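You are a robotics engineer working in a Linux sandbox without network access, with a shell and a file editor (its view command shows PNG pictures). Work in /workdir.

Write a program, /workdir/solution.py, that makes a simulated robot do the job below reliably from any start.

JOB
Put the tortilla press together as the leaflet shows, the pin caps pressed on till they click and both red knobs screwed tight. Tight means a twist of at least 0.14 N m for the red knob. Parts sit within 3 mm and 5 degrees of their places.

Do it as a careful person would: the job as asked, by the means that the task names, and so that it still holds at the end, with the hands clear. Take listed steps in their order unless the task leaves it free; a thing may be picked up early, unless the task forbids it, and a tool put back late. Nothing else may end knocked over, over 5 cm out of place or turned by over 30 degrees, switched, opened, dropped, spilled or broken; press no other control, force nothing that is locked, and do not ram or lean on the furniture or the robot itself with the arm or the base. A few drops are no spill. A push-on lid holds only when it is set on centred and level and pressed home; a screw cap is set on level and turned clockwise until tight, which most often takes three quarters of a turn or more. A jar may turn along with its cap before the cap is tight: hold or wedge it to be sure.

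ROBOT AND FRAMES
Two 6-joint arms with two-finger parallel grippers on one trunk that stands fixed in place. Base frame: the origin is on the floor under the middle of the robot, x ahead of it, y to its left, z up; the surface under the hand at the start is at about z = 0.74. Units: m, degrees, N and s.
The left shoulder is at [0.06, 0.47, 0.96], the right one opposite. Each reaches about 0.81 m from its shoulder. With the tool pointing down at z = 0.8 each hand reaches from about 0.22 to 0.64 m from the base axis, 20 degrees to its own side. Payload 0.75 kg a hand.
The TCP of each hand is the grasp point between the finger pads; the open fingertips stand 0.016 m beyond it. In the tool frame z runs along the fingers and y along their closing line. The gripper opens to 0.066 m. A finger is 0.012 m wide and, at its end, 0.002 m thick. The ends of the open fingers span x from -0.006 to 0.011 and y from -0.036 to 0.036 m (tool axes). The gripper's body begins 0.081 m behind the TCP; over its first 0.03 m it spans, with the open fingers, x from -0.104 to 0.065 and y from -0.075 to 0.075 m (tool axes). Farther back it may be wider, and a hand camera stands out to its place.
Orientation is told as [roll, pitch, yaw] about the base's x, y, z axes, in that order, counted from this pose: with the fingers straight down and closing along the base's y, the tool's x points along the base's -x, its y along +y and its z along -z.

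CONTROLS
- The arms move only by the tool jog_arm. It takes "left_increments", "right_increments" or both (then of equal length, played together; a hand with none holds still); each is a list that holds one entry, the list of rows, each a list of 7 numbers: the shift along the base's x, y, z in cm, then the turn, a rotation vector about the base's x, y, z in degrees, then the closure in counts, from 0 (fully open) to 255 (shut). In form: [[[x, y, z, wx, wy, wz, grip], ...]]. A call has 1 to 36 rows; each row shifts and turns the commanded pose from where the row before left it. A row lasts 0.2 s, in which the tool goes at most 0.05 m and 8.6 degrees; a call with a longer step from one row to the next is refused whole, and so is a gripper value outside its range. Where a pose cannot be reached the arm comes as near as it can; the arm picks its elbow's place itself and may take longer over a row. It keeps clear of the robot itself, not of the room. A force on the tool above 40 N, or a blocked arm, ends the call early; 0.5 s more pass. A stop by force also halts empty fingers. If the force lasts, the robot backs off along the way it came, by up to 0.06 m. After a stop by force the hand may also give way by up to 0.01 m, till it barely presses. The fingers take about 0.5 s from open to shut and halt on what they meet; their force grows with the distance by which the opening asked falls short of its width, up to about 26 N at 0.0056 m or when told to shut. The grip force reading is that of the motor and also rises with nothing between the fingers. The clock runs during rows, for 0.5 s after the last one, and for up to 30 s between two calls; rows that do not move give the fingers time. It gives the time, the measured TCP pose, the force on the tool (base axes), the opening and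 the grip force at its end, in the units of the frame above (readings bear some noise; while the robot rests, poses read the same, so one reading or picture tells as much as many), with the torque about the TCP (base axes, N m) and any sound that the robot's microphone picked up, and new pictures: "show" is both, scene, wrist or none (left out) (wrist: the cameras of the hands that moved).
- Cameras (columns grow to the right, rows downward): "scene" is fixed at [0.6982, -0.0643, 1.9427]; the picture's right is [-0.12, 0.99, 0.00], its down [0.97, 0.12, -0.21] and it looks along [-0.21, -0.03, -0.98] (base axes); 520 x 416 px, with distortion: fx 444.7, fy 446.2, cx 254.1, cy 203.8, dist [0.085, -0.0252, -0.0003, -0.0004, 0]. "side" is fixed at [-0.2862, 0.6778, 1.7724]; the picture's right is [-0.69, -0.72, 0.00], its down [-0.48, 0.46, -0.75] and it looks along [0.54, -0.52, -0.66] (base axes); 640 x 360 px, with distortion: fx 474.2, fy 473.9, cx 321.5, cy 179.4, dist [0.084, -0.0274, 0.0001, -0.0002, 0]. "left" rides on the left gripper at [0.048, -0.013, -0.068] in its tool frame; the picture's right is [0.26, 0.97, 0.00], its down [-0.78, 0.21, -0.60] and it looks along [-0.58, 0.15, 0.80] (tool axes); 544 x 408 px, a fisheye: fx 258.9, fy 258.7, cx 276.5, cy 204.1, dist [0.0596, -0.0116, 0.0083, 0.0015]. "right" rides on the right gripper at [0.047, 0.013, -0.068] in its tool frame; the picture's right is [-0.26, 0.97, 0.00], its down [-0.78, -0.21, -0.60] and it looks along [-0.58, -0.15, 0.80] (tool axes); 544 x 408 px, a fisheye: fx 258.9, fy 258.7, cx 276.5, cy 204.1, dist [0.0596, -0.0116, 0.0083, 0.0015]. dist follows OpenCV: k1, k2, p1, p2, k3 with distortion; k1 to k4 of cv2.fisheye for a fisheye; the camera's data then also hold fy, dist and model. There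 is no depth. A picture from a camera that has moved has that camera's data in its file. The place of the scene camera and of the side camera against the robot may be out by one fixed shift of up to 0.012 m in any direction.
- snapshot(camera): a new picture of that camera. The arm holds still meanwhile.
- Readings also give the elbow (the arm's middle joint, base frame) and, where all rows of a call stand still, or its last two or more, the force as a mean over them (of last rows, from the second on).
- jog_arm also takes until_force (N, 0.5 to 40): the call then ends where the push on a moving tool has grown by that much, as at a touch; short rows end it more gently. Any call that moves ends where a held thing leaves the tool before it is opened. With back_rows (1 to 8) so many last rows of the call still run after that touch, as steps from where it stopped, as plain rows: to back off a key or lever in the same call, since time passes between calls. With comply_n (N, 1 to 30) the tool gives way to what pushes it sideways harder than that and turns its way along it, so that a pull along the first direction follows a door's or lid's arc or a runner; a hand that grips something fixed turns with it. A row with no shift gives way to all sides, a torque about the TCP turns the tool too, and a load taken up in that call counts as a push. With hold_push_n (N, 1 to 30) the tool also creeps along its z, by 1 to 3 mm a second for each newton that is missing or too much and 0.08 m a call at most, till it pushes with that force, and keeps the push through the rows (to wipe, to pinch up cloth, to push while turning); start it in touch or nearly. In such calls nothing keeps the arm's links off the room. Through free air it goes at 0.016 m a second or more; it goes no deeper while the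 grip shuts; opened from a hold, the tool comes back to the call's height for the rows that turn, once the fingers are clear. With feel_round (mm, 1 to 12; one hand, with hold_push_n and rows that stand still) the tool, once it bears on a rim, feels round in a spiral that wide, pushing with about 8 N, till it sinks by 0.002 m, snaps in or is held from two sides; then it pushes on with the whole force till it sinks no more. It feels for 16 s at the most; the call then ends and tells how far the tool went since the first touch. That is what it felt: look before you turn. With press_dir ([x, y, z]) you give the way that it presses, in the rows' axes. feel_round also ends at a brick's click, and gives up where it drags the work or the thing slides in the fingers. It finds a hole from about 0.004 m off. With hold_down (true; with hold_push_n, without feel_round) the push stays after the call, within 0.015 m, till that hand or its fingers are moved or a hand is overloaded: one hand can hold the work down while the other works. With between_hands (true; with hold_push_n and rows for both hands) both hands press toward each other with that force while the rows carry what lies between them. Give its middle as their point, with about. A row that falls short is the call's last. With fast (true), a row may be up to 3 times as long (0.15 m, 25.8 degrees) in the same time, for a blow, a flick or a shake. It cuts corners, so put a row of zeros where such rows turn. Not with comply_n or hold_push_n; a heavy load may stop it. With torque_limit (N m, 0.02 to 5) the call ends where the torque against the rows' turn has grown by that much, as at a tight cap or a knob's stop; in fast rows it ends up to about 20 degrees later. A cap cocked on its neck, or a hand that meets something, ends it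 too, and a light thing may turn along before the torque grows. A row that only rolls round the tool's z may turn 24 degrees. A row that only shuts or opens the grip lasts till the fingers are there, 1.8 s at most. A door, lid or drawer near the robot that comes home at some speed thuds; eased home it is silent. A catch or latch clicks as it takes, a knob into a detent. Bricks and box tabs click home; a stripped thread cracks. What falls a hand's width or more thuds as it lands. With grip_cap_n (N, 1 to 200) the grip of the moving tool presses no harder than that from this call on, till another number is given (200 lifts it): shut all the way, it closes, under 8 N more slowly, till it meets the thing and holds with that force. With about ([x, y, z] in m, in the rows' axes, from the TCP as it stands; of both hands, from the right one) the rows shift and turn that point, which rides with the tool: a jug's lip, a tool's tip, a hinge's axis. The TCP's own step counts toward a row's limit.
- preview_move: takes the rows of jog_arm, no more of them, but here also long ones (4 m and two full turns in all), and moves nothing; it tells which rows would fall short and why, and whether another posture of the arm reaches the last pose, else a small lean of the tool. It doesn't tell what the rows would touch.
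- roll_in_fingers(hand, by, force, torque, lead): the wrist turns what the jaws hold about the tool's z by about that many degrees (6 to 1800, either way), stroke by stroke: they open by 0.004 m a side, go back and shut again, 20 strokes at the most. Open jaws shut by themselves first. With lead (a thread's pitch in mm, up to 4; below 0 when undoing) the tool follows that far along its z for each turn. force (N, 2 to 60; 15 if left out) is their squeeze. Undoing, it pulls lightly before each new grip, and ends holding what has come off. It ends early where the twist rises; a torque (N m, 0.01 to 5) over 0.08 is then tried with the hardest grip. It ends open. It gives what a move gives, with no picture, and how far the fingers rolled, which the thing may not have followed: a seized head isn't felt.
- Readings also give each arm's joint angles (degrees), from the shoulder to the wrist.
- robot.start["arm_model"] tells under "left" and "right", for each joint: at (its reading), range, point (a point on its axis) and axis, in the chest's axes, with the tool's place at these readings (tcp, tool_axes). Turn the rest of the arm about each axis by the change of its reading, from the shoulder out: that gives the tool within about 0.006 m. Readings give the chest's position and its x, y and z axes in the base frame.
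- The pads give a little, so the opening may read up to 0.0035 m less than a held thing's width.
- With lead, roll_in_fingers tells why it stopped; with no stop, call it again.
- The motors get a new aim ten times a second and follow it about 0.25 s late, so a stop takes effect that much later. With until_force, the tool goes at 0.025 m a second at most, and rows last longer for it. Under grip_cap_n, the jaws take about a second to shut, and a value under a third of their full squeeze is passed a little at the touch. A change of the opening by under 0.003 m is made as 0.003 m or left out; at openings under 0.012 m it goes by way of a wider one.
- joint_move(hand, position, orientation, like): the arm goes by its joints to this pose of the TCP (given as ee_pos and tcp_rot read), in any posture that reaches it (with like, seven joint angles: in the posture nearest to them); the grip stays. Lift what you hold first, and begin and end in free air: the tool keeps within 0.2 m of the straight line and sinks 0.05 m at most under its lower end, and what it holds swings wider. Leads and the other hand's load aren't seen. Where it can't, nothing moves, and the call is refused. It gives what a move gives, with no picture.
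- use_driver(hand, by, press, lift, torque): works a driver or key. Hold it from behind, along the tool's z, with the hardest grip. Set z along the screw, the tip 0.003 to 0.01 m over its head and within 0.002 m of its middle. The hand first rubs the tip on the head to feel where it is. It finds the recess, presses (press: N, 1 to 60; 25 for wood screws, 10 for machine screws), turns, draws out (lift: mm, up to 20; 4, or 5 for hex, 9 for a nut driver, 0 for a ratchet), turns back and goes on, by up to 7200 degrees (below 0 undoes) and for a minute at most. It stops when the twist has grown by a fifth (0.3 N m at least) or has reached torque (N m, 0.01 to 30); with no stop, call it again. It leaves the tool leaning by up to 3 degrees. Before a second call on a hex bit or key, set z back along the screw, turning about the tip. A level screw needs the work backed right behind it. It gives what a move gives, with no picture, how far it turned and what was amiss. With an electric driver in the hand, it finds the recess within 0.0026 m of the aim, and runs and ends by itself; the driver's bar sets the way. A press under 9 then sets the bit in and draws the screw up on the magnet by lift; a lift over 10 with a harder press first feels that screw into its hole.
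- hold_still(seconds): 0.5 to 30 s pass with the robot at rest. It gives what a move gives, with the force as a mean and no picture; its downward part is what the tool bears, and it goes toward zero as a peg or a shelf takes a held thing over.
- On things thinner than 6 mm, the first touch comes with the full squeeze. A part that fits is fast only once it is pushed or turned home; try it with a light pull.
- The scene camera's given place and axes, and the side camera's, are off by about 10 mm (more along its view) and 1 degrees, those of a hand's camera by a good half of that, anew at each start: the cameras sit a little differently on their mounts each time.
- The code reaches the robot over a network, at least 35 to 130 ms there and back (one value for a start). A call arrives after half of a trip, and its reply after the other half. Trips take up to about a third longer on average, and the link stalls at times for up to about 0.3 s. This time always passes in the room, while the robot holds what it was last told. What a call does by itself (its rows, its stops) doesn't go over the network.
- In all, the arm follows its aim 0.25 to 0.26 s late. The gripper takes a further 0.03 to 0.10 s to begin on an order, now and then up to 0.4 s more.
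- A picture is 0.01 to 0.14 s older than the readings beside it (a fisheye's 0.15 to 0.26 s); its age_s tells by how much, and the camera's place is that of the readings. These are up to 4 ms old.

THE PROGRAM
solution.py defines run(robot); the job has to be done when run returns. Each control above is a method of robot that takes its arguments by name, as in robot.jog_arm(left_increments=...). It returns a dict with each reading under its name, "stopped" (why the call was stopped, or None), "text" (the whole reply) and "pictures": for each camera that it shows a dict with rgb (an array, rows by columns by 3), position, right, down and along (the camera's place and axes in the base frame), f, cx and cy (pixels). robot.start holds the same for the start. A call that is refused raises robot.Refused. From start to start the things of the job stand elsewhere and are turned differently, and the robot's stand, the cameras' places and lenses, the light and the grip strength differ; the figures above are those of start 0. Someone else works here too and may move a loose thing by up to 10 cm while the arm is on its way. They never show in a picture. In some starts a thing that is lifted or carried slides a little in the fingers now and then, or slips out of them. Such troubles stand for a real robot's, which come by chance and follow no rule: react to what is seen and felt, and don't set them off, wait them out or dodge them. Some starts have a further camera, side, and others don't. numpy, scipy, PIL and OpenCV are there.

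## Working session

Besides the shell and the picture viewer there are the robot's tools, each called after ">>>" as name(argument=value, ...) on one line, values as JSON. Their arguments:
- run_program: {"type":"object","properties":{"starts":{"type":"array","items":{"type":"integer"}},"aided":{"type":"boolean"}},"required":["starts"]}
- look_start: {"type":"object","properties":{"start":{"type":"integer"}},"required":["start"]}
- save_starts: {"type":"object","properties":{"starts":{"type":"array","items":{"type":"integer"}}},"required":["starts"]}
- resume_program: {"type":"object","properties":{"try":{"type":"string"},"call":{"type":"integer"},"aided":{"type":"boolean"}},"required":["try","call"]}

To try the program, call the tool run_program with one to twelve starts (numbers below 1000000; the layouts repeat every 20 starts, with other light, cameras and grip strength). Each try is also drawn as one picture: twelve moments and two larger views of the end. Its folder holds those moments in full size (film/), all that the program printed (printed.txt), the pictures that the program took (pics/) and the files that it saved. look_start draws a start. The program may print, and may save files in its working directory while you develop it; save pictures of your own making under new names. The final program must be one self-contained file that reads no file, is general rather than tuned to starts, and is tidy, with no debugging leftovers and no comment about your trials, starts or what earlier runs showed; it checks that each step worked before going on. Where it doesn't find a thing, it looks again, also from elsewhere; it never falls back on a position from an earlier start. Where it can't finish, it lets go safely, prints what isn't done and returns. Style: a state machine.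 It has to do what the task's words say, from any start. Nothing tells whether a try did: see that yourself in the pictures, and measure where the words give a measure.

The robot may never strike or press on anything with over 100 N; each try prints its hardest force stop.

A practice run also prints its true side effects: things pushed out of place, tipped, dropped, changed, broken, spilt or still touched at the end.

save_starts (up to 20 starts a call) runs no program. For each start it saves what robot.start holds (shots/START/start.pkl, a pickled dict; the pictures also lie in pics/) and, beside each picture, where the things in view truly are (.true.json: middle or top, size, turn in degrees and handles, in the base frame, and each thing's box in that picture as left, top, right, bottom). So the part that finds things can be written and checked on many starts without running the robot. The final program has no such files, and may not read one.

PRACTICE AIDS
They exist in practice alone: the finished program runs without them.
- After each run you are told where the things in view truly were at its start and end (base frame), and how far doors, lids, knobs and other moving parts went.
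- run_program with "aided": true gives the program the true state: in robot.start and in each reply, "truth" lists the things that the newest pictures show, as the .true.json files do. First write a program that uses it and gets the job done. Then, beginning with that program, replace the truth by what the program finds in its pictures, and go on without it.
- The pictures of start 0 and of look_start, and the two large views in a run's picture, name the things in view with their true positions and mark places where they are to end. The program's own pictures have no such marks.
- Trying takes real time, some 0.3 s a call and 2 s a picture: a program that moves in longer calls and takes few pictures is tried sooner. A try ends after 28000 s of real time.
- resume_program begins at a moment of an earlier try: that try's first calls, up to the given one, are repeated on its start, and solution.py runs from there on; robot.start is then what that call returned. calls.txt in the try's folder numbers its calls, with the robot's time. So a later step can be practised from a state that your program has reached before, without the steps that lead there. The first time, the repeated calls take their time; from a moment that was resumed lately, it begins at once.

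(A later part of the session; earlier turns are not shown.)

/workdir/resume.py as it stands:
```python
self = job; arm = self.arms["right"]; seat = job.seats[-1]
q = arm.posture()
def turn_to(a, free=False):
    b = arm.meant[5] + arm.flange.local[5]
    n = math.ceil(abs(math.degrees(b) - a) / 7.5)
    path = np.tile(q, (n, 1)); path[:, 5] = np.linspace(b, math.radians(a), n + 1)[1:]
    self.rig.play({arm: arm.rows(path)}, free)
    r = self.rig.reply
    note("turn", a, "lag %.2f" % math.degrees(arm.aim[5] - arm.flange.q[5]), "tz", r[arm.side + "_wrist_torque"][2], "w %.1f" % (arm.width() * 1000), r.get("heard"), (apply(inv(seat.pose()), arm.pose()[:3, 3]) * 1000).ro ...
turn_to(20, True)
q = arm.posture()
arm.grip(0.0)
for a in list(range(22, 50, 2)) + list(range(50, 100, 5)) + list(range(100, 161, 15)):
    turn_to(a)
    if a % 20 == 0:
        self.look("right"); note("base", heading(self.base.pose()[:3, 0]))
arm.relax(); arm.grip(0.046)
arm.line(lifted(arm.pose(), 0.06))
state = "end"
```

```bash
cd /workdir && cat src/c_vision.py src/d_world.py
```

```text
# ---------------------------------------------------------------- pictures

def ramp(value, low, high):
    return np.clip((value - low) / (high - low), 0, 1)


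def sample(image, uv):
    uv = uv.astype(np.float32)
    return cv2.remap(image, uv[..., 0], uv[..., 1], cv2.INTER_LINEAR, borderMode=cv2.BORDER_CONSTANT)


class Picture:
    """One camera picture with the robot's state at that time. Colours are judged against the tablecloth's."""

    def __init__(self, camera, data, state, tone=None):
        self.camera, self.state = camera, state
        self.focal, self.centre = np.float32([[data["f"], data["fy"]], [data["cx"], data["cy"]]])
        self.dist, self.fisheye = data["dist"], data["model"] == "fisheye"
        self.raw = data["rgb"]
        self.size = np.array(self.raw.shape[1::-1])
        self.tone, self.maps = tone, None

    def develop(self):
        """Work out the smoothed picture and how much each pixel looks like each colour."""
        if self.maps:
            return
        rgb = cv2.GaussianBlur(self.raw.astype(np.float32), (0, 0), 0.65)
        log = np.log(rgb + 6)
        red, yellow = log[..., 0] - log[..., 1], log[..., 1] - log[..., 2]
        if self.tone is None:
            cloth = (red < 0.02) & (yellow < 0.1) & (rgb[..., 1] > 70)
        else:
            cloth = (np.abs(red - self.tone[0]) < 0.07) & (np.abs(yellow - self.tone[1]) < 0.09) & (rgb[..., 1] > 70)
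        if cloth.sum() > (50 if self.tone is None else 8000):
            self.tone = [float(np.median(v[cloth])) for v in (red, yellow, rgb[..., 1])]
        self.tone = self.tone or [-0.15, -0.08, 170.0]
        red, yellow, light = red - self.tone[0], yellow - self.tone[1], rgb.max(2) / self.tone[2]
        lit = ramp(light, 0.07, 0.14)
        scarlet = ramp(red - 0.8 * np.maximum(yellow - 0.2, 0), 0.6, 0.85) * lit
        green = ramp(yellow - 2 * red, 0.35, 0.6) * ramp(-red, -0.06, 0.06) * lit
        warmth = red + 0.3 * np.minimum(yellow, red) - 0.14 * ramp(-light, -0.45, -0.25)
        wood = ramp(warmth, 0.24, 0.37) * (1 - ramp(red, 0.9, 1.1)) * lit
        paper = ramp(red, 0.09, 0.15) * ramp(-red, -0.34, -0.27) * ramp(-yellow, -0.33, -0.26) * ramp(light, 0.55, 0.7)
        cloth = ramp(-red, -0.2, -0.1) * (1 - green) * ramp(light, 0.25, 0.4)
        self.maps = [wood, scarlet, green, paper, np.ones_like(wood), cloth]
        self.rgb = rgb * (170 / self.tone[2])
        dim = 0.45 * ramp(-light, -0.3, -0.2)
        glossy = [np.maximum(m, cv2.dilate(m, np.ones((9, 9))) * (1 - cloth) * 0.7) for m in (scarlet, green)]
        brown = np.maximum(wood, 0.7 * ramp(red, 0.2, 0.3) * ramp(-red, -1.1, -0.9) * ramp(light, 0.15, 0.25))
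        self.insides = [np.maximum(m, dim * (1 - cloth)) for m in (brown, *glossy)] + self.maps[PAPER:]
        self.valid = np.zeros_like(wood)
        self.valid[2:-2, 2:-2] = 1
        if self.fisheye:
            rows, columns = np.indices(wood.shape)
            self.valid *= np.hypot(columns - self.centre[0], rows - self.centre[1]) < 0.525 * self.size[0]

    def shelve(self):
        self.maps = self.insides = self.rgb = self.valid = None

    def project(self, points):
        """Pixels of points given in the camera's frame."""
        x, y, z = points[..., 0], points[..., 1], points[..., 2]
        k, r = self.dist, np.hypot(x, y) + 1e-9
        if self.fisheye:
            t = np.minimum(np.arctan2(r, z), 1.7)
            s = t * t
            gain = t * (1 + s * (k[0] + s * (k[1] + s * (k[2] + s * k[3])))) / r
        else:
            t = np.minimum(r / np.maximum(z, 1e-3), 1.2)
            gain = t * (1 + t * t * (k[0] + t * t * k[1])) / r
        return points[..., :2] * gain[..., None] * self.focal + self.centre

    def shows(self, uv):
        inside = np.all((uv > 2) & (uv < self.size - 3), -1)
        return inside & (norm(uv - self.centre, axis=-1) < 0.52 * self.size[0]) if self.fisheye else inside

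    def silhouette(self, shape, C):
        mask = np.zeros(self.raw.shape[:2], np.uint8)
        for piece in shape.pieces:
            if len(piece) < 40:
                piece = np.vstack([(piece[:, None] * w + piece * (1 - w)).reshape(-1, 3) for w in (0.25, 0.5)])
            uv = self.project(apply(C, piece)).astype(np.float32)
            if not np.all(np.abs(uv - self.size / 2) < self.size * 0.62, 1).any():
                continue
            cv2.fillConvexPoly(mask, np.round(cv2.convexHull(uv) * 8).astype(np.int32), 1, shift=3)
        return mask


def cast_all(scene, rays):
    """Distance to the first of the (shape, pose) pairs that each ray from the camera meets, and its index."""
    best, who = np.full(len(rays), np.inf), np.full(len(rays), -1)
    for k, (shape, C) in enumerate(scene):
        to = apply(C, shape.bound[:3])
        near = np.flatnonzero(to @ to - np.maximum(rays @ to, 0) ** 2 < shape.bound[3] ** 2)
        if len(near):
            t = shape.cast(-C[:3, 3] @ C[:3, :3], rays[near] @ C[:3, :3])
            closer = t < best[near]
            best[near[closer]], who[near[closer]] = t[closer], k
    return best, who


class Edges:
    """The edges of a shape that should show in a picture, each with the brightness steps found across it."""

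    def __init__(self, picture, shape, C, others, spacing=3.0, limit=450):
        self.picture, self.shape = picture, shape
        origin = -C[:3, 3] @ C[:3, :3]
        sight = shape.P - origin
        far = norm(sight, axis=1)
        sight /= far[:, None]
        a, b = np.sum(sight * shape.A, 1), np.sum(sight * shape.B, 1)
        rim = (a < 0) != (b < 0)
        length = picture.focal[0] * shape.step / far * np.sqrt(np.maximum(1 - np.sum(sight * shape.T, 1) ** 2, 0))
        use = (rim | ((np.maximum(a, b) < -0.12) & ~shape.smooth)) & (shape.rank < length / spacing)
        use[use] = picture.shows(picture.project(apply(C, shape.P[use])))
        use = np.flatnonzero(use)
        use = np.sort(use[np.argsort(shape.rank[use] / length[use])[:2 * limit]])
        out = unit(shape.A[use] + shape.B[use])
        along = np.where(shape.smooth[use, None], unit(np.cross(out, sight[use])), shape.T[use])
        side = unit(np.cross(along, sight[use]))
        side *= np.where(np.sum(side * out, 1) < 0, -1, 1)[:, None]
        points, side = apply(C, shape.P[use]), side @ C[:3, :3].T
        pixel = far[use, None] / picture.focal[0]
        clear = shape.cast(origin, unit(shape.P[use] + 2e-4 * out - origin)) > far[use] - 5e-4
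        scene = [(shape, C)] + others
        outer, behind = cast_all(scene, unit(points + 1.5 * pixel * side))
        inner = cast_all(others, unit(points - 1.5 * pixel * side))[0]
        keep = clear & (inner > far[use] - 0.001) & ((outer > far[use] - 0.002) | (behind == 0))
        keep &= np.cumsum(keep) * 0.618034 % 1 < limit / max(keep.sum(), 1)
        alike = np.array([s.material == shape.material for s, _ in scene] + [False])
        self.index, self.side = use[keep], side[keep]
        self.points, self.rim = shape.P[self.index], rim[self.index]
        self.colour, self.mark = shape.colour[self.index], shape.mark[self.index]
        self.free = self.rim & (behind[keep] < 0) & ~self.mark
        self.strong = self.rim & ~self.mark & (~alike[behind[keep]] | (self.colour != WOOD) & (behind[keep] > 0))
        self.along = along[keep] @ C[:3, :3].T
        self.count = len(self.index)

    def linearise(self, C):
        points = apply(C, self.points)
        uv = self.picture.project(points)
        slope = np.stack([(self.picture.project(points + 1e-6 * e) - uv) * 1e6 for e in np.eye(3)], 2)
        tangent = unit(np.einsum("nij,nj->ni", slope, self.along))
        normal = np.c_[-tangent[:, 1], tangent[:, 0]]
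        normal *= np.where(np.einsum("ni,nij,nj->n", normal, slope, self.side) < 0, -1, 1)[:, None]
        push = np.einsum("ni,nij->nj", normal, slope)
        self.uv, self.normal, self.tangent = uv, normal, tangent
        self.J = np.c_[push, np.cross(points - C[:3, 3], push)]

    def scan(self, reach, keep=4):
        """Find the likeliest steps within `reach` pixels to either side of each edge point."""
        picture = self.picture
        step = 0.5 if reach < 12 else 1.0
        offsets = np.arange(-math.ceil(reach) - 4, math.ceil(reach) + 4.01, step)
        grid = self.uv[:, None] + offsets[None, :, None] * self.normal[:, None]
        rgb = sum(sample(picture.rgb, grid + k * self.tangent[:, None]) for k in (-1.2, 0, 1.2)) / 3
        own = np.zeros(grid.shape[:2], np.float32)
        for colour in np.unique(self.colour):
            own[self.colour == colour] = sample(picture.insides[colour], grid[self.colour == colour])
        cloth, valid = sample(picture.maps[CLOTH], grid), sample(picture.valid, grid)
        one = round(1 / step)

        def at(values, shift):
            return values[:, 3 * one + shift:values.shape[1] - 3 * one + shift]

        def change(shift):
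            after, before = at(rgb, shift + one), at(rgb, shift - one)
            return norm(after - before, axis=2), after + before

        (left, _), (rise, level), (right, _) = change(-1), change(0), change(1)
        contrast = rise / np.sqrt(ramp(level.mean(2), -20, 240))
        inside = np.maximum(at(own, -2 * one), at(own, -3 * one))
        plausible = np.where(self.mark[:, None], 1, 0.1 + 0.9 * np.where(self.rim[:, None], inside,
                                                                         np.maximum(inside, at(own, 2 * one))))
        outside = np.maximum(at(cloth, 2 * one), at(cloth, 3 * one))
        weight = np.where(self.free[:, None], 0.45 + 0.55 * outside, np.where(self.strong, 0.8, 0.5)[:, None])
        weight = weight * plausible * ramp(contrast, 5, 24) * (rise >= np.maximum(left, right)) * (at(valid, 0) > 0.99)
        best = np.argsort(-weight, axis=1)[:, :keep]
        left, rise, right, self.weight = (np.take_along_axis(v, best, 1) for v in (left, rise, right, weight))
        shift = np.clip((left - right) / np.minimum(left - 2 * rise + right, -1e-6) / 2, -0.5, 0.5)
        self.offset = offsets[best + 3 * one] + shift * step
        middle = len(offsets) // 2
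        self.seen = valid[:, middle] > 0.99
        self.lit = 0.2 + 0.8 * ramp(rgb[:, middle - 3 * one:middle + 3 * one].max((1, 2)), 55, 100)

    def search(self, cover, reach, rng):
        """The twist within the given covariance that lays the edges on the most steps."""
        root = np.linalg.cholesky(cover + 1e-14 * np.eye(6))
        thin = slice(None, None, 1 + self.count // 160)
        G, offset, weight = self.J[thin] @ root, self.offset[thin], self.weight[thin]
        values, axes = np.linalg.eigh(G.T @ G / len(G))
        tries, blur = rng.normal(size=(1200, 6)) * 1.3, max(reach / 5, 0.8)
        tries[0] = 0
        while True:
            bins = np.arange(-reach - blur, reach + 1.5 * blur, blur / 2)
            table = (weight[:, None] * np.exp(-0.5 * ((bins[:, None] - offset[:, None]) / blur) ** 2)).max(2)
            table[:, [0, -1]] = 0
            cells = np.clip(np.rint((tries @ G.T - bins[0]) / (blur / 2)), 0, len(bins) - 1).astype(int)
            score = table[np.arange(len(G)), cells].mean(1) - 0.004 * np.sum(tries * tries, 1)
            elite = tries[np.argsort(-score)[:12]]
            if blur < 0.85:
                return root @ elite[0]
            scale = np.minimum(0.6 * blur / np.sqrt(np.maximum(values, 1e-9)), 0.7)
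            tries = np.vstack([elite, np.repeat(elite, 50, 0) + (rng.normal(size=(600, 6)) * scale) @ axes.T])
            blur = max(blur * 0.65, 0.8)

    def settle(self, start, cover, before):
        """Robust least squares from the twist `start`; `before` is how far the pose has left its prior already."""
        prior, d = np.linalg.inv(cover + 1e-14 * np.eye(6)), start
        J = np.c_[self.J, self.rim]
        for width in (1.6, 1.2, 1.0, 0.9):
            miss = self.offset - (self.J @ d)[:, None]
            fit = self.weight / (1 + (miss / width) ** 2) ** 2
            pick = np.argmax(fit, 1)[:, None]
            self.miss, w, self.found = (np.take_along_axis(v, pick, 1)[:, 0] for v in (miss, fit, self.weight))
            w = w * 5 / max(1, w.sum() / 40)
            H, g = J.T @ (w[:, None] * J), J.T @ (w * self.miss)
            swell = H[:6, 6] / (H[6, 6] + 1 / 0.25 ** 2)
            H, g = H[:6, :6] - np.outer(swell, H[6, :6]), g[:6] - swell * g[6]
            move = np.linalg.solve(H + prior, g - prior @ (before + d))
            d, g = d + move, g - H @ move
        self.H, self.g = H, g
        self.good = (np.abs(self.miss) < 1.1) * ramp(self.found, 0.1, 0.4)
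        judged = self.strong & self.seen
        self.support = float(np.maximum(self.good, self.lit)[judged].sum())
        self.quality = float(self.good[judged].sum() / max(self.support, 1))
        across = self.normal * (self.good * judged)[:, None]
        self.cornered = np.linalg.eigvalsh(across.T @ across)[0] > 4
        self.score = float(np.sum((self.good - 0.5) * self.seen * np.where(self.strong, 1, 0.5)))
        return d


def fit_shape(picture, shape, C, cover, others, rng):
    """Fit a shape's pose C in the camera's frame, known within `cover`. Returns the pose and its edges, or None."""
    start, edges = C, None
    for attempt in range(4):
        edges = Edges(picture, shape, C, others)
        if edges.strong.sum() < 8:
            return None
        edges.linearise(C)
        scatter = math.sqrt(np.percentile(np.einsum("ni,ij,nj->n", edges.J, cover, edges.J), 85))
        reach = min(3 * scatter + 1.5, 70) if attempt == 0 else min(3 * scatter + 1.5, 2.5 + 0.25 * moved)
        edges.scan(reach, 4 if reach < 15 else 7)
        shrink = min(1.0, reach / (3 * scatter)) ** 2
        guess = edges.search(cover * shrink, reach, rng) if reach > 3 else np.zeros(6)
        d = edges.settle(guess, cover, twist_to(start, C))
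        C, moved = nudged(C, d), np.percentile(np.abs(edges.J @ d), 90)
        if moved < 2.5:
            break
    return C, edges


def mark_contrast(picture, shape, C, scene):
    """How clearly the shape's holes look dark and its studs grey, summed over those in view."""
    total = 0.0
    marks = [(centre, normal, 2.8, 9.0, True) for centre, normal, _, _ in shape.holes]
    marks += [(np.append(v.mean(0)[:2], v[:, 2].min() + 0.002) * 1000, Z, 1.0, 8.0, False)
              for v, colour in zip(shape.pieces, shape.colours) if colour == OTHER]
    for centre, normal, inner, outer, hole in marks:
        ring = unit(lathe([(0, 1)], int(np.argmax(np.abs(normal))), sides=8))
        points = apply(C, (centre + np.vstack([ring * inner, ring * outer])) / 1000)
        far, uv = norm(points, axis=1), picture.project(points)
        facing = -unit(points[0]) @ C[:3, :3] @ normal
        pixels = picture.focal[0] * (0.007 * facing if hole else 0.004) / far[0]
        if pixels > 2 and picture.shows(uv).all() and (cast_all(scene, unit(points))[0] > far - 0.003).all():
            rgb = sample(picture.rgb, uv[None])[0] + 10
            value = rgb.max(1) if hole else rgb[:, 0] / rgb[:, 2]
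            total += min(pixels / 5, 1) * (1 - value[:8].mean() / np.median(value[8:]))
    return total


# ---------------------------------------------------------------- what is where

def sigmas(mm, degrees):
    return np.r_[np.broadcast_to(mm, 3) / 1000, np.radians(np.broadcast_to(degrees, 3))]


def cross_matrix(v):
    return np.array([[0, -v[2], v[1]], [v[2], 0, -v[0]], [-v[1], v[0], 0]])


SIDES = ("left", "right")
STATES = 6 * 26
JOINT_OFFSETS = np.radians([1.0, 0.6, 0.7, 2.8, 2.0, 3.0])
HAND_PLAY = sigmas(0.5, 0.2)
TABLE_PLAY = sigmas((5, 5, 0.05), (0.05, 0.05, 5))


class Node:
    """A frame with an uncertain pose in its parent's frame; it owns six states of the filter."""

    def __init__(self, slot, parent, local):
        self.states, self.parent, self.local = slice(6 * slot, 6 * slot + 6), parent, local

    def pose(self):
        return self.parent.pose() @ self.local if self.parent else self.local

    def correct(self, local, change):
        self.local = nudged(local, change)

    def jacobian(self, point):
        J = self.parent.jacobian(point) if self.parent else np.zeros((6, STATES))
        R = self.parent.pose()[:3, :3] if self.parent else np.eye(3)
        lever = cross_matrix(self.pose()[:3, 3] - point)
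        J[:, self.states] = np.block([[R, lever @ R], [np.zeros((3, 3)), R]])
        return J


class Flange(Node):
    """The tool where the joint readings and their unknown offsets put it."""

    def __init__(self, slot, chain):
        super().__init__(slot, None, np.zeros(6))
        self.chain, self.q, self.cached = chain, None, None

    def read(self, q):
        self.q, self.cached = q, None

    def pose(self):
        if self.cached is None:
            self.cached = self.chain.pose(self.q + self.local)
        return self.cached

    def correct(self, local, change):
        self.local, self.cached = local + change, None

    def jacobian(self, point):
        J = np.zeros((6, STATES))
        J[:, self.states] = self.chain.jacobian(self.q + self.local, point)
        return J


class Part(Node):
    def __init__(self, slot, kind):
        super().__init__(slot, None, np.eye(4))
        self.kind, self.shape, self.known = kind, SHAPES[kind], False
        self.doubt, self.certainty, self.play = 0, 0.0, TABLE_PLAY


class World:
    """One Kalman filter over the arms' offsets, the cameras' places and the parts' poses."""

    KINDS = ("leaflet", "base", "plate", "lever", "rest", "tall", "tall", "short", "short",
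             "pin", "pin", "knob", "knob", "cap", "cap")

    def __init__(self, start):
        self.rng = np.random.default_rng(0)
        self.P = np.zeros((STATES, STATES))
        slots = itertools.count()
        chest = np.array(start["chest position"])
        self.chains = {s: Chain(start["arm_model"][s], chest) for s in SIDES}
        self.flanges = {s: Flange(next(slots), self.chains[s]) for s in SIDES}
        self.hands = {s: Node(next(slots), self.flanges[s], np.eye(4)) for s in SIDES}
        self.state, self.tones, self.cameras = None, {}, {}
        self.set_state(self.read_state(start))
        for name, data in start["pictures"].items():
            axes = Rotation.from_matrix(np.c_[data["right"], data["down"], data["along"]])
            given = frame(data["position"], axes.as_matrix())
            if name in SIDES:
                given = inv(self.flanges[name].pose()) @ given
            self.cameras[name] = Node(next(slots), self.hands.get(name), given)
        self.parts = [Part(next(slots), kind) for kind in self.KINDS]
        self.nodes = [*self.flanges.values(), *self.hands.values(), *self.cameras.values(), *self.parts]
        self.doubt_calibration()

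    def of_kind(self, kind):
        return [p for p in self.parts if p.kind == kind]

    def read_state(self, reply):
        state = {}
        for s in SIDES:
            R = Rotation.from_euler("xyz", reply[s + "_tcp_rot"], degrees=True).as_matrix() @ TOOL_DOWN
            state[s] = (self.chains[s].read(reply[s + "_joint angles"], frame(reply[s + "_ee_pos"], R)),
                        reply[s + "_opening"])
        return state

    def set_state(self, state):
        """Take over joint readings. The farther an arm has moved, the less is known of its hand's play."""
        for s in SIDES:
            moved = np.abs(state[s][0] - self.state[s][0]).max() if self.state else 1.0
            kept, hand = math.exp(-moved / 0.25), self.hands[s]
            self.flanges[s].read(state[s][0])
            hand.local = nudged(np.eye(4), kept * twist_to(np.eye(4), hand.local))
            self.P[hand.states] *= kept
            self.P[:, hand.states] *= kept
            self.loosen(hand, HAND_PLAY * math.sqrt(1 - kept ** 2))
        self.state = state

    def save(self):
        return self.P.copy(), [node.local for node in self.nodes]

    def restore(self, saved):
        self.P = saved[0].copy()
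        for node, local in zip(self.nodes, saved[1]):
            node.correct(local, np.zeros(6))

    def loosen(self, node, sigma):
        """Add uncertainty: six standard deviations, or a covariance."""
        self.P[node.states, node.states] += np.diag(sigma ** 2) if sigma.ndim == 1 else sigma

    def reset(self, node, sigma):
        self.P[node.states] = self.P[:, node.states] = 0
        self.loosen(node, sigma)

    def put(self, part, parent, local, sigma, play=TABLE_PLAY):
        """Give a part a pose in its parent's frame; `play` is how it could shift there unnoticed."""
        part.parent, part.local, part.known, part.doubt, part.play = parent, local, True, 0, play
        self.reset(part, sigma)

    def doubt_calibration(self):
        for s in SIDES:
            self.reset(self.flanges[s], JOINT_OFFSETS)
        for name, camera in self.cameras.items():
            R = camera.local[:3, :3]
            shift, tilt = ((4, 4, 9), 0.7) if name in SIDES else ((12, 12, 20), 1.2)
            axes = np.kron(np.eye(2), R) * sigmas(shift, tilt)
            self.reset(camera, axes @ axes.T)

    def picture(self, camera, data):
        picture = Picture(camera, data, self.state, self.tones.get(camera))
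        picture.develop()
        self.tones[camera] = picture.tone
        return picture

    def posture(self, side):
        return self.flanges[side].q + self.flanges[side].local

    def arm_shapes(self, side):
        hand, half = self.hands[side].pose(), self.state[side][1] / 2
        chain, q = self.chains[side], self.posture(side)
        links = ((chain.shoulder, q[1] + chain.bend), (chain.links(q)[1], q[1] + q[2]))
        return ([(PALM, hand)] + [(f, hand @ frame(Y * half * s)) for f, s in zip(FINGERS, (1, -1))]
                + [(LINK, frame(at, spin(2, q[0]) @ spin(1, pitch))) for at, pitch in links])

    def scene_from(self, camera, without=()):
        """All known shapes with their poses in a camera's frame."""
        view = inv(self.cameras[camera].pose())
        things = [(p.shape, p.pose()) for p in self.parts if p.known and p not in without] + [(STAND, np.eye(4))]
        for side in SIDES:
            things += self.arm_shapes(side)[side == camera:]
        return [(shape, view @ T) for shape, T in things]

    def relation(self, camera, part):
        """A part's pose in a camera's frame, and how it changes with the states."""
        eye, T = self.cameras[camera].pose(), part.pose()
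        J = part.jacobian(T[:3, 3]) - self.cameras[camera].jacobian(T[:3, 3])
        return inv(eye) @ T, np.kron(np.eye(2), eye[:3, :3].T) @ J

    def measure(self, picture, part):
        C, A = self.relation(picture.camera, part)
        if not picture.shows(picture.project(apply(C, part.shape.skin))).any():
            return None
        far = norm(apply(C, part.shape.bound[:3]))
        floor = np.diag(sigmas(0.1 + 0.8 * far, 0.1) ** 2)
        cover = A @ self.P @ A.T + floor
        fit = fit_shape(picture, part.shape, C, cover, self.scene_from(picture.camera, [part]), self.rng)
        if fit is None:
            return None
        found, edges = fit
        soften = np.linalg.inv(np.eye(6) + edges.H @ floor)
        edges.H, edges.g, edges.pose = soften @ edges.H, soften @ edges.g, found
        pull = edges.H @ twist_to(C, found) + edges.g
        shift = cover @ np.linalg.solve(np.eye(6) + edges.H @ cover, pull)
        edges.surprise = math.sqrt(max(shift @ np.linalg.solve(cover, shift), 0))
        edges.doubtful = edges.support >= 20 and (edges.quality < 0.65 or edges.surprise > 4.5)
        return edges

    def absorb(self, camera, part, edges):
        """Iterated Kalman update with one fitted pose."""
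        before, change = [n.local for n in self.nodes], np.zeros(STATES)
        for _ in range(4):
            C, A = self.relation(camera, part)
            gain = self.P @ A.T @ np.linalg.inv(np.eye(6) + edges.H @ A @ self.P @ A.T)
            step = gain @ (edges.H @ (twist_to(C, edges.pose) + A @ change) + edges.g) - change
            change += step
            for node, local in zip(self.nodes, before):
                node.correct(local, change[node.states])
            if np.abs(step).max() < 0.004:
                break
        self.P -= gain @ edges.H @ A @ self.P
        self.P = (self.P + self.P.T) / 2

    def check_direction(self, picture, part):
        """Gather what the holes and studs tell about which end is which; turn the part round if it is wrong."""
        flip = frame(R=turn(Z, 180))
        C, scene = self.relation(picture.camera, part)[0], self.scene_from(picture.camera, [part])
        part.certainty += mark_contrast(picture, part.shape, C, scene)
        part.certainty -= mark_contrast(picture, part.shape, C @ flip, scene)
        if part.certainty < 0:
            part.local, part.certainty = part.local @ flip, -part.certainty

    def bare_share(self, picture, part):
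        """How much of the place where a part should show is bare cloth."""
        C, shape = self.relation(picture.camera, part)[0], part.shape
        points, middle = apply(C, shape.skin), apply(C, shape.bound[:3])
        facing = -np.sum(unit(points) * unit(shape.skin_area @ C[:3, :3].T), 1) > 0.4
        points += unit(middle - points) * min(2 * norm(middle) / picture.focal[0], 0.006)
        uv = picture.project(points)
        use = facing & picture.shows(uv)
        use[use] = cast_all(self.scene_from(picture.camera, [part]), unit(points[use]))[0] > norm(points[use], axis=1)
        return float(sample(picture.maps[CLOTH], uv[None, use]).mean()) if use.sum() > 0.3 * facing.sum() + 2 else 0.0

    def track(self, picture, part, may_shift):
        """Fit a part where it is expected; if that doesn't suit, allow for its having shifted."""
        edges = self.measure(picture, part)
        if may_shift and edges and edges.doubtful:
            firm = self.P.copy()
            self.loosen(part, part.play)
            again = self.measure(picture, part)
            needed = max(0.7, edges.quality + (0.15 if edges.surprise < 4.5 else -0.05))
            if again and again.support >= 20 and again.cornered and again.quality > needed:
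                note("shifted", part.kind, picture.camera, "%.2f %.1f -> %.2f %.1f" % (edges.quality, edges.surprise, again.quality, again.surprise), twist_to(self.relation(picture.camera, part)[0], again.pose) * np.r_[[1000] * 3, [57.3] * 3])  #D
                return again
            self.P = firm
        return edges

    def learn(self, picture, part, edges):
        """Take over a fit if it is good enough."""
        edges.taken = edges.quality > 0.55 and edges.support >= 10 and edges.surprise < 6
        if edges.taken:
            self.absorb(picture.camera, part, edges)
            part.doubt = 0
            if part.kind in ("lever", "cap") and part.parent is None:
                self.check_direction(picture, part)
        return edges

    def observe(self, picture, parts, trust=False):
        """Fit these parts in a picture, the doubtful ones last, and learn from the good fits. Returns the fits by
        part. A part hasn't shifted if something that is mounted on it is plainly still in its place."""
        fits, doubtful = {}, []
        for part in parts:
            edges = self.measure(picture, part) if part.known else None
            if edges and edges.doubtful and not trust:
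                doubtful.append(part)
            elif edges:
                fits[part] = self.learn(picture, part, edges)
        for part in doubtful:
            anchored = any(p.parent is part and e.taken and e.support >= 40 and e.quality > 0.8 for p, e in fits.items())
            edges = self.track(picture, part, not anchored)
            if edges:
                fits[part] = self.learn(picture, part, edges)
        for part, edges in fits.items():
            if not edges.taken and not trust:
                part.doubt += 2 if self.bare_share(picture, part) > 0.3 else edges.support >= 25 and edges.quality < 0.3
        return fits
```

```bash
cd /workdir && cat src/e_search.py; cat dev.py tp2.py nt.sh ov.py ed.py
```

```text
# ---------------------------------------------------------------- finding parts

def lying(height, axis, degrees):
    return frame((0, 0, height / 1000), turn(axis, degrees))


RESTS = {kind: [np.eye(4)] for kind in SHAPES}
RESTS["cap"] = [lying(11, X, 0), lying(9, Y, 90), lying(9, Y, -90)]
RESTS["pin"] = [lying(10.6, Y, 3.8)]
RESTS["knob"] += [lying(14, Y, 105), lying(36, Y, 180)]
RESTS["lever"] += [lying(15, X, 90), lying(15, X, -90)]
for name in ("tall", "short"):
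    RESTS[name] += [lying(10, X, 90), lying(15, Y, 90)]
PIN_PLACES = [frame((-0.046, y, 0.021)) for y in (0.028, -0.028)]
TABLE_AREA = (0.18, 0.9, -0.62, 0.6)
TABLE_TOP = Shape([(block((x, y, -1), (x + 195, y + 230, 0)), OTHER)
                   for x in range(160, 930, 195) for y in range(-630, 700, 230)])


class View:
    """What speaks for and against a part of each colour at each pixel, leaving out what is explained already."""

    def __init__(self, world, picture):
        world.set_state(picture.state)
        self.picture, self.eye = picture, world.cameras[picture.camera].pose()
        self.known = picture.valid * self.cover(TABLE_TOP, frame(Z * TABLE))
        for side in SIDES:
            for shape, T in world.arm_shapes(side):
                if side != picture.camera or shape in FINGERS:
                    self.known *= 1 - self.cover(shape, T)
        maps = picture.maps
        self.against = np.maximum.reduce([maps[CLOTH]] + [0.5 * m for m in maps[:OTHER]])
        self.claims = [m.copy() for m in maps[:OTHER]]
        for part in world.parts:
            if part.known:
                self.explain(part.shape, part.pose())

    def cover(self, shape, T):
        return cv2.dilate(self.picture.silhouette(shape, inv(self.eye) @ T), np.ones((5, 5)))

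    def explain(self, shape, T):
        free = 1 - self.cover(shape, T)
        self.against = self.against * free
        for colour in range(OTHER) if PAPER in shape.colours else {WOOD, *shape.colours} - {OTHER}:
            self.claims[colour] *= free

    def votes(self, colour):
        claim = self.claims[colour]
        return (claim - self.against * (1 - claim)) * self.known


def evidence(views, shape, rest, spots, count=None):
    """For each (x, y, z, yaw): the area that the shape would explain in all views, less what speaks against it,
    the area that is judged at all, and the area that it would cover."""
    spin_z = spin(2, spots[:, 3]).astype(np.float32).swapaxes(1, 2)
    points = apply(rest, shape.skin[:count]).astype(np.float32) @ spin_z + spots[:, None, :3].astype(np.float32)
    areas = (shape.skin_area[:count] @ rest[:3, :3].T).astype(np.float32) @ spin_z
    colours, total = shape.skin_colour[:count], np.zeros((3, len(spots)))
    for view in views:
        eye = view.eye.astype(np.float32)
        sight = points - eye[:3, 3]
        facing = np.maximum(-np.einsum("nmk,nmk->nm", areas, sight), 0) / np.sqrt(np.einsum("nmk,nmk->nm", sight, sight))
        uv = view.picture.project(sight @ eye[:3, :3])
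        for colour in set(colours) - {OTHER}:
            mine = colours == colour
            votes = sample(view.maps[colour], uv[:, mine])
            total[0] += np.sum(votes * facing[:, mine], 1)
            total[1] += np.sum(np.abs(votes) * facing[:, mine], 1)
        total[2] += facing.sum(1) / len(views)
    return total


def search(views, shape, rests, area, floor, rng):
    """The pose of a shape at rest within (x0, x1, y0, y1) that explains the most: (pose, score, purity, views)."""
    for view in views:
        view.maps = {c: view.votes(c) for c in set(shape.colours) - {OTHER}}
    size = min(max(shape.bound[3] / 8, 0.005), 0.015)
    grid = np.stack(np.meshgrid(np.arange(*area[:2], size), np.arange(*area[2:], size)), -1)
    best, colour = (None, 0.0, 0.0, 0.0), shape.colours[0]
    for rest in rests:
        middle = apply(rest, np.median(shape.skin[shape.skin_colour == colour], 0))
        rest = shifted(rest, -middle * (1, 1, 0))
        seeds = np.dstack([grid, floor(grid) + middle[2]])
        votes = sum(sample(v.maps[colour], v.picture.project(apply(inv(v.eye), seeds))) for v in views)
        seeds = seeds[votes > min(0.6, 0.4 * votes.max() + 0.1)] - Z * middle[2]
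        if not len(seeds):
            continue
        turns = int(np.clip(9000 / len(seeds), 3, 24))
        spots = np.c_[np.repeat(seeds, turns, 0), spread(turns * len(seeds)) * 2 * math.pi][rng.permutation(turns * len(seeds))[:12000]]
        spots = spots[np.argsort(-evidence(views, shape, rest, spots, 24)[0])[:60]]
        spots = np.vstack([spots + (0, 0, 0, k * math.pi / 2) for k in range(4)])
        for scale in (1.0, 0.6, 0.35, 0.2, 0.0):
            score, judged, covered = evidence(views, shape, rest, spots)
            top = np.argsort(-score)[:16]
            if scale:
                noise = rng.normal(size=(240, 4)) * (size, size, 0, min(0.5, 2 * size / shape.bound[3])) * scale
                spots = np.vstack([spots[top], np.repeat(spots[top], 15, 0) + noise])
        k = top[0]
        if score[k] > best[1]:
            best = (frame(spots[k, :3], spin(2, spots[k, 3])) @ rest, score[k], score[k] / judged[k], judged[k] / covered[k])
    return best


class Finder:
    """Finds parts in a set of pictures and enters them in the world."""

    TURNS = {"plate": (0, 90, 180, 270), "tall": (0, 45, 90, 135), "short": (0, 45, 90, 135), "cap": (0, 90, 180, 270)}

    def __init__(self, world, pictures):
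        self.world, self.pictures, self.now = world, pictures, world.state
        for picture in pictures:
            picture.develop()
        self.renew()

    def renew(self):
        self.views = [View(self.world, p) for p in self.pictures]
        self.world.set_state(self.now)

    def each_picture(self):
        for picture in self.pictures:
            self.world.set_state(picture.state)
            yield picture
        self.world.set_state(self.now)

    def floor(self, xy, below):
        """Height of what a loose part would rest on: the table, or one of the broad parts below."""
        height = np.full(xy.shape[:-1], TABLE)
        for part in below:
            T, (centre, half) = part.pose(), part.shape.boxes[0]
            over = np.all(np.abs((xy - T[:2, 3]) @ T[:2, :2]) < (0.13 if part.kind == "base" else half[0], half[1]), -1)
            height = np.where(over, np.maximum(height, T[2, 3] + centre[2] + half[2]), height)
        return height

    def candidate(self, kind, area=TABLE_AREA, fallen=False):
        below = [p for p in self.world.parts if fallen and p.known and p.kind in ("base", "plate")]
        T, score, purity, seen = search(self.views, SHAPES[kind], RESTS[kind][:None if fallen else 1], area,
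                                        lambda xy: self.floor(xy, below), self.world.rng)
        note("candidate", kind, None if T is None else T[:3, 3], "%.4f %.2f %.2f" % (score, purity, seen))  #D
        return (T, score) if purity > (0.4 if kind in ("cap", "knob") else 0.6) and seen > 0.45 else (None, 0.0)

    def judge(self, part, T):
        """How well the part's edges, and its holes and studs, would agree with all the pictures at the pose T."""
        world, total = self.world, np.zeros(2)
        turning = float(np.clip(0.5 / part.shape.bound[3], 3, 10))
        world.put(part, None, T, sigmas((3, 3, 0.4), (0.3, 0.3, 0.01 if part.kind == "knob" else turning)))
        for picture in self.each_picture():
            edges = world.measure(picture, part)
            if edges:
                total += edges.score, mark_contrast(picture, part.shape, edges.pose, world.scene_from(picture.camera, [part]))
        part.known = False
        return total

    def enter(self, parts, T):
        """Enter whichever of the parts fits best near the pose T, turned the likeliest way."""
        options = []
        for part in parts:
            middle = apply(T, part.shape.bound[:3] * (part.kind != "plate"))
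            options += [(part, turned(T, Z, a, middle)) for a in self.TURNS.get(part.kind, (0,))]
        part, T = max(options, key=lambda option: self.judge(*option) @ (1, 40))
        self.judge(part, T)
        part.known, part.certainty = True, 0.0
        self.refine([part])
        for view in self.views:
            view.explain(part.shape, part.pose())
        return part

    def refine(self, parts):
        for picture in self.each_picture():
            self.world.observe(picture, parts, trust=True)

    def calibrate(self, base):
        """Learn the offsets of the arms and cameras from the base. A false first fit would mislead the later ones,
        so each picture of a camera goes first once, and the order that explains the most edges counts."""
        world = self.world
        for camera in ("scene", *SIDES):
            own, start, results = [p for p in self.pictures if p.camera == camera], world.save(), []
            for first in range(len(own)):
                world.restore(start)
                fits = []
                for picture in own[first:] + own[:first]:
                    world.set_state(picture.state)
                    fits += world.observe(picture, [base], trust=True).values()
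                results.append((sum(edges.score for edges in fits if edges.taken), world.save()))
            note("calibrate", camera, [round(r[0]) for r in results])  #D
            world.restore(max(results, key=lambda result: result[0])[1])
        world.set_state(self.now)

    def find(self, kinds, area=TABLE_AREA, fallen=False):
        """Find as many of the missing parts of these look-alike kinds as the pictures show."""
        while True:
            missing = list({p.kind: p for p in self.world.parts if p.kind in kinds and not p.known}.values())
            T = max([self.candidate(p.kind, area, fallen) for p in missing], key=lambda c: c[1], default=[None])[0]
            if T is None:
                return
            self.enter(missing, T)

    def find_pins_on_rest(self):
        rest = self.world.of_kind("rest")[0]
        for pin in self.world.of_kind("pin"):
            if rest.known and not pin.known:
                places = [rest.pose() @ frame(R=turn(Z, a)) @ place for a in (0, 180) for place in PIN_PLACES]
                for view in self.views:
                    view.maps = {GREEN: view.votes(GREEN), WOOD: np.zeros_like(view.known)}
                spots = np.array([(*T[:3, 3], math.radians(heading(T[:3, 0]))) for T in places])
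                score, judged, _ = evidence(self.views, pin.shape, np.eye(4), spots)
                if score.max() > 1e-4 and score.max() > 0.3 * judged[np.argmax(score)]:
                    self.enter([pin], places[np.argmax(score)])

    def find_all(self, area=TABLE_AREA, fallen=False):
        for kinds in ("leaflet", "base", "plate", "lever", "rest", "knob", "pin", "tall short", "knob", "cap"):
            if kinds == "pin":
                self.find_pins_on_rest()
            self.find(kinds.split(), area, fallen)


"""dev helpers: loads src modules into one namespace"""
import glob,pickle,json,time,sys,os
for f in sorted(glob.glob('/workdir/src/[a-z]_*.py')): exec(compile(open(f).read(),f,'exec'))
exec(compile(open('/workdir/src/dev_log.py').read(),'dev_log.py','exec'))
from kin import readlog,dec
VERB=[0]
def note(*a):
    if VERB[0]:print(*a)
np.set_printoptions(precision=2,suppress=True,linewidth=200)
LAY=json.load(open('/workdir/layouts.json'))
NAMES={'press base':'base','short upright':'short','tall upright':'tall','pressing plate':'plate','press lever':'lever','hinge pin':'pin','red knob':'knob','pin cap':'cap','pin rest':'rest','leaflet':'leaflet'}
def truepose(t):
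    k=NAMES[t['name']];x,y,z=t['centre'];a=t['yaw']
    if k=='plate':return flat(x,y,a)@frame((-0.02,0,0))
    if k=='pin':return flat(x,y,a+90,z)@frame((-0.0435,0,0))
    if k=='cap':return flat(x,y,a+90,z)
    if k in('rest','leaflet'):return flat(x,y,a+90)
    return flat(x,y,a)
def truth(s):return [(NAMES[t['name']],truepose(t)) for t in LAY[str(s%20)]]
def canvas(pic,sc=2,g=0.7):return cv2.resize((255*(pic.raw[:,:,::-1]/255.)**g).astype(np.uint8),None,fx=sc,fy=sc,interpolation=cv2.INTER_CUBIC)
def drawfits(pic,fits,sc=2,im=None):
    im=canvas(pic,sc) if im is None else im
    for p,e in fits.items():
        uv=pic.project(apply(e.pose,e.points))
        for u,g,s in zip(uv,e.good,e.strong):
            c=((0,255,0) if s else (255,255,0)) if g>0.3 else ((0,0,255) if s else (255,0,255))
            cv2.circle(im,(int((u[0]+.5)*sc),int((u[1]+.5)*sc)),1 if sc>1.5 else 0,c,-1)
        c=uv.mean(0);cv2.putText(im,'%s %.2f s%.1f'%(p.kind,e.quality,e.surprise),(int(c[0]*sc)-30,int(uv[:,1].min()*sc)-4),0,0.4,(255,255,255) if getattr(e,'taken',1) else (0,0,255),1)
    return im
def tile(ims,cols,f='/workdir/v/a.png'):
    h=max(i.shape[0] for i in ims);w=max(i.shape[1] for i in ims);R=np.zeros((h*((len(ims)+cols-1)//cols),w*cols,3),np.uint8)
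    for k,i in enumerate(ims):R[k//cols*h:k//cols*h+i.shape[0],k%cols*w:k%cols*w+i.shape[1]]=i
    cv2.imwrite(f,R)
def replay(d):
    L=readlog(d);s=dict(L[0][2]);s['pictures']={c:dec(p) for c,p in s['pictures'].items()};W=World(s);pics=[]
    for n,k,r,note,t in L:
        if 'left_ee_pos' in r:W.set_state(W.read_state(r))
        for c,p in r['pictures'].items():pics.append(W.picture(c,dec(p)))
    return W,pics,L
def loadov(f):
    z,cam,meta=pickle.load(open(f,'rb'));W=dev_loads(zlib.decompress(z));meta=dict(meta,rgb=cv2.imdecode(meta['rgb'],1));return W,W.picture(cam,meta)
def ovfiles(run,ns):
    F=sorted(glob.glob('/workdir/runs/%s/ov/*.pkl'%run));o=[]
    for n in ns:
        n=str(n);c=n.lstrip('0123456789');k=int(n[:len(n)-len(c)])
        o+=[f for f in F if int(os.path.basename(f)[:4])==k and os.path.basename(f)[5:].startswith(c)]
    return o
def calls(run):
    f=open('/workdir/runs/%s/log.pkl'%run,'rb');L=[]
    while True:
        try:L.append(pickle.load(f))
        except EOFError:return L
class Replay:
    """a robot that gives back the logged replies"""
    class Refused(Exception):pass
    def __init__(s,run):
        s.d='/workdir/runs/%s/pics/'%run;s.L=calls(run);s.k=0;F=sorted(f[:-4] for f in os.listdir(s.d) if f.endswith('.png'))
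        s.q={c:[f for f in F if f.endswith('_'+c)] for c in('scene','side','left','right')}
        s.start=dict(s.L[0][2],pictures={c:s.pic(c) for c in s.q if s.q[c] and s.q[c][0].startswith('000')})
    def pic(s,c):
        f=s.d+s.q[c].pop(0);return dict(json.load(open(f+'.json')),rgb=cv2.imread(f+'.png')[:,:,::-1].copy())
    def __getattr__(s,name):
        def f(**k):
            s.k+=1;n,kk,e,x,i=s.L[s.k];assert n==name,(n,name,s.k)
            cams=[kk['camera']] if n=='snapshot' else [c for c in SIDES if c+'_increments' in kk] if kk.get('show') else []
            return dict(e,pictures={c:s.pic(c) for c in cams})
        return f
def errs(W,s):
    o=[];TT=truth(s)
    for p in W.parts[1:]:
        if not p.known:o.append(p.kind+' MISSING');continue
        T=min([T for k,T in TT if k==p.kind],key=lambda T:norm(T[:3,3]-p.pose()[:3,3]));t=twist_to(T,p.pose())
        a=wrap(heading(p.pose()[:3,0])-heading(T[:3,0]),{'base':180,'tall':180,'short':180,'knob':1,'rest':180}.get(p.kind,360))
        o.append('%s %.0f,%.0f,%.0f'%(p.kind,t[0]*1e3,t[1]*1e3,a))
    return '|'.join(o)
exec(open('/workdir/tp1.py').read().split("if __name__")[0])
for s in range(20):
    j=truejob(s);W=j.world;j.base.local=flat(WORK_X,WORK_Y,180);o=[]
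    for p in j.planner.loose_parts():
        if abs(p.pose()[0,3]-WORK_X)<0.19 and abs(p.pose()[1,3])<0.13 and p.kind not in('plate','lever','pin'):p.local=flat(0.3,0.5,0)
    j.planner.reserved=[(ELBOW_ROOM,j.base.pose())]
    for seat in j.seats:
        c=[]
        for part in j.planner.loose_parts():
            if part.kind==seat.kind:
                st=seat.station(W);st.check([part]);c.append((j.planner.carry(part,st),part))
        ok=[x for x in c if x[0]];carry,part=min(ok,key=lambda x:x[0].cost) if ok else c[0]
        o.append('%s %s'%(seat.kind[:2],'%s%.0f%s'%(carry.side[0],carry.cost,'' if carry.mounts else '*') if carry else 'NONE(%.0f)'%st.costs.min()))
        W.put(part,seat.host,seat.local,sigmas(1,1))
    print(s,' | '.join(o),flush=True)
#!/bin/bash
# nt.sh run from to [all]
awk -v a=$2 -v b=$3 '{n=substr($1,2)+0; if(n>=a&&n<=b)print}' /workdir/runs/$1/notes.txt | if [ -z "$4" ]; then grep -v "candidate\|look\|settled\|final\|STATE choose"; else grep -v "candidate\|final"; fi | sed 's/np.int64//g;s/array//g;s/  */ /g;s/\[ /[/g' | cut -c1-${W:-150}
"""ov.py run cols scale n[l|r|s] ... : refit and draw"""
exec(open('/workdir/dev.py').read())
ims=[];VERB[0]=1
for f in ovfiles(sys.argv[1],sys.argv[4:]):
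    W,pic=loadov(f);fits=W.observe(pic,sorted(W.parts[1:],key=lambda p:p.parent in W.hands.values()))
    im=dev_draw(pic,fits,float(sys.argv[3]));cv2.putText(im,os.path.basename(f)[:-4],(5,15),0,0.5,(0,255,255),1);ims.append(im)
tile(ims,int(sys.argv[2]))
def sub(f,a,b,n=1):
    f='/workdir/src/'+f;s=open(f).read(); assert s.count(a)>=1,(f,a); assert n==0 or s.count(a)==1,('many',f,a); open(f,'w').write(s.replace(a,b))
def cut(f,a,b,new):
    """replace from the start of a up to (not including) b"""
    f='/workdir/src/'+f;s=open(f).read();i=s.index(a);j=s.index(b,i+1) if b else len(s);open(f,'w').write(s[:i]+new+s[j:])
```

```bash
cd /workdir && rm -f resume.py && cat tp1.py; echo; cat mock0.py | head -50; python3 -m pyflakes solution.py 2>&1 | head
```

```text
# offline planner test on true layouts
exec(open('/workdir/dev.py').read())
def truejob(s):
    class R:
        start=pickle.load(open('/workdir/shots/%d/start.pkl'%s,'rb'))
    j=Job(R());W=j.world
    for k,T in truth(s):
        if k=='leaflet':continue
        p=next(p for p in W.of_kind(k) if not p.known);W.put(p,None,T,sigmas(1,1))
    W.put(W.parts[0],None,flat(0.8,-0.07,0),sigmas(1,1))
    W.set_state({a.side:(a.chain.solve(a.home),0.066) for a in j.arms.values()})
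    return j
if __name__=='__main__':
  for s in range(20):
    j=truejob(s);t=time.time()
    goals=[(flat(WORK_X + x, WORK_Y + y, yaw), 60 * abs(y)) for x in (-0.005, 0.005) for y in (-0.015, 0, 0.015) for yaw in (0, 180)]
    r=j.planner.drag(j.base,BASE_GRASPS,goals)
    print(s,'%.1fs'%(time.time()-t),'%.1f'%r[0],*( (r[1],r[2].point,'tw %.2f'%twisting(r[3],r[2].point,0.155),r[3][-1][:2,3],[p.kind for p in r[4]]) if len(r)>1 else ()))

import pickle,json,runpy,os
class M:
    class Refused(Exception):pass
    start=pickle.load(open('/workdir/shots/1/start.pkl','rb'))
    start['truth']=json.load(open('/workdir/layouts.json'))['1']
    def __getattr__(s,n): return lambda **k:{**s.start,'pictures':{}}
os.makedirs('/tmp/m',exist_ok=True);os.chdir('/tmp/m')
runpy.run_path('/workdir/solution.py')['run'](M());print('ok')
python3.13: No module named pyflakes
```

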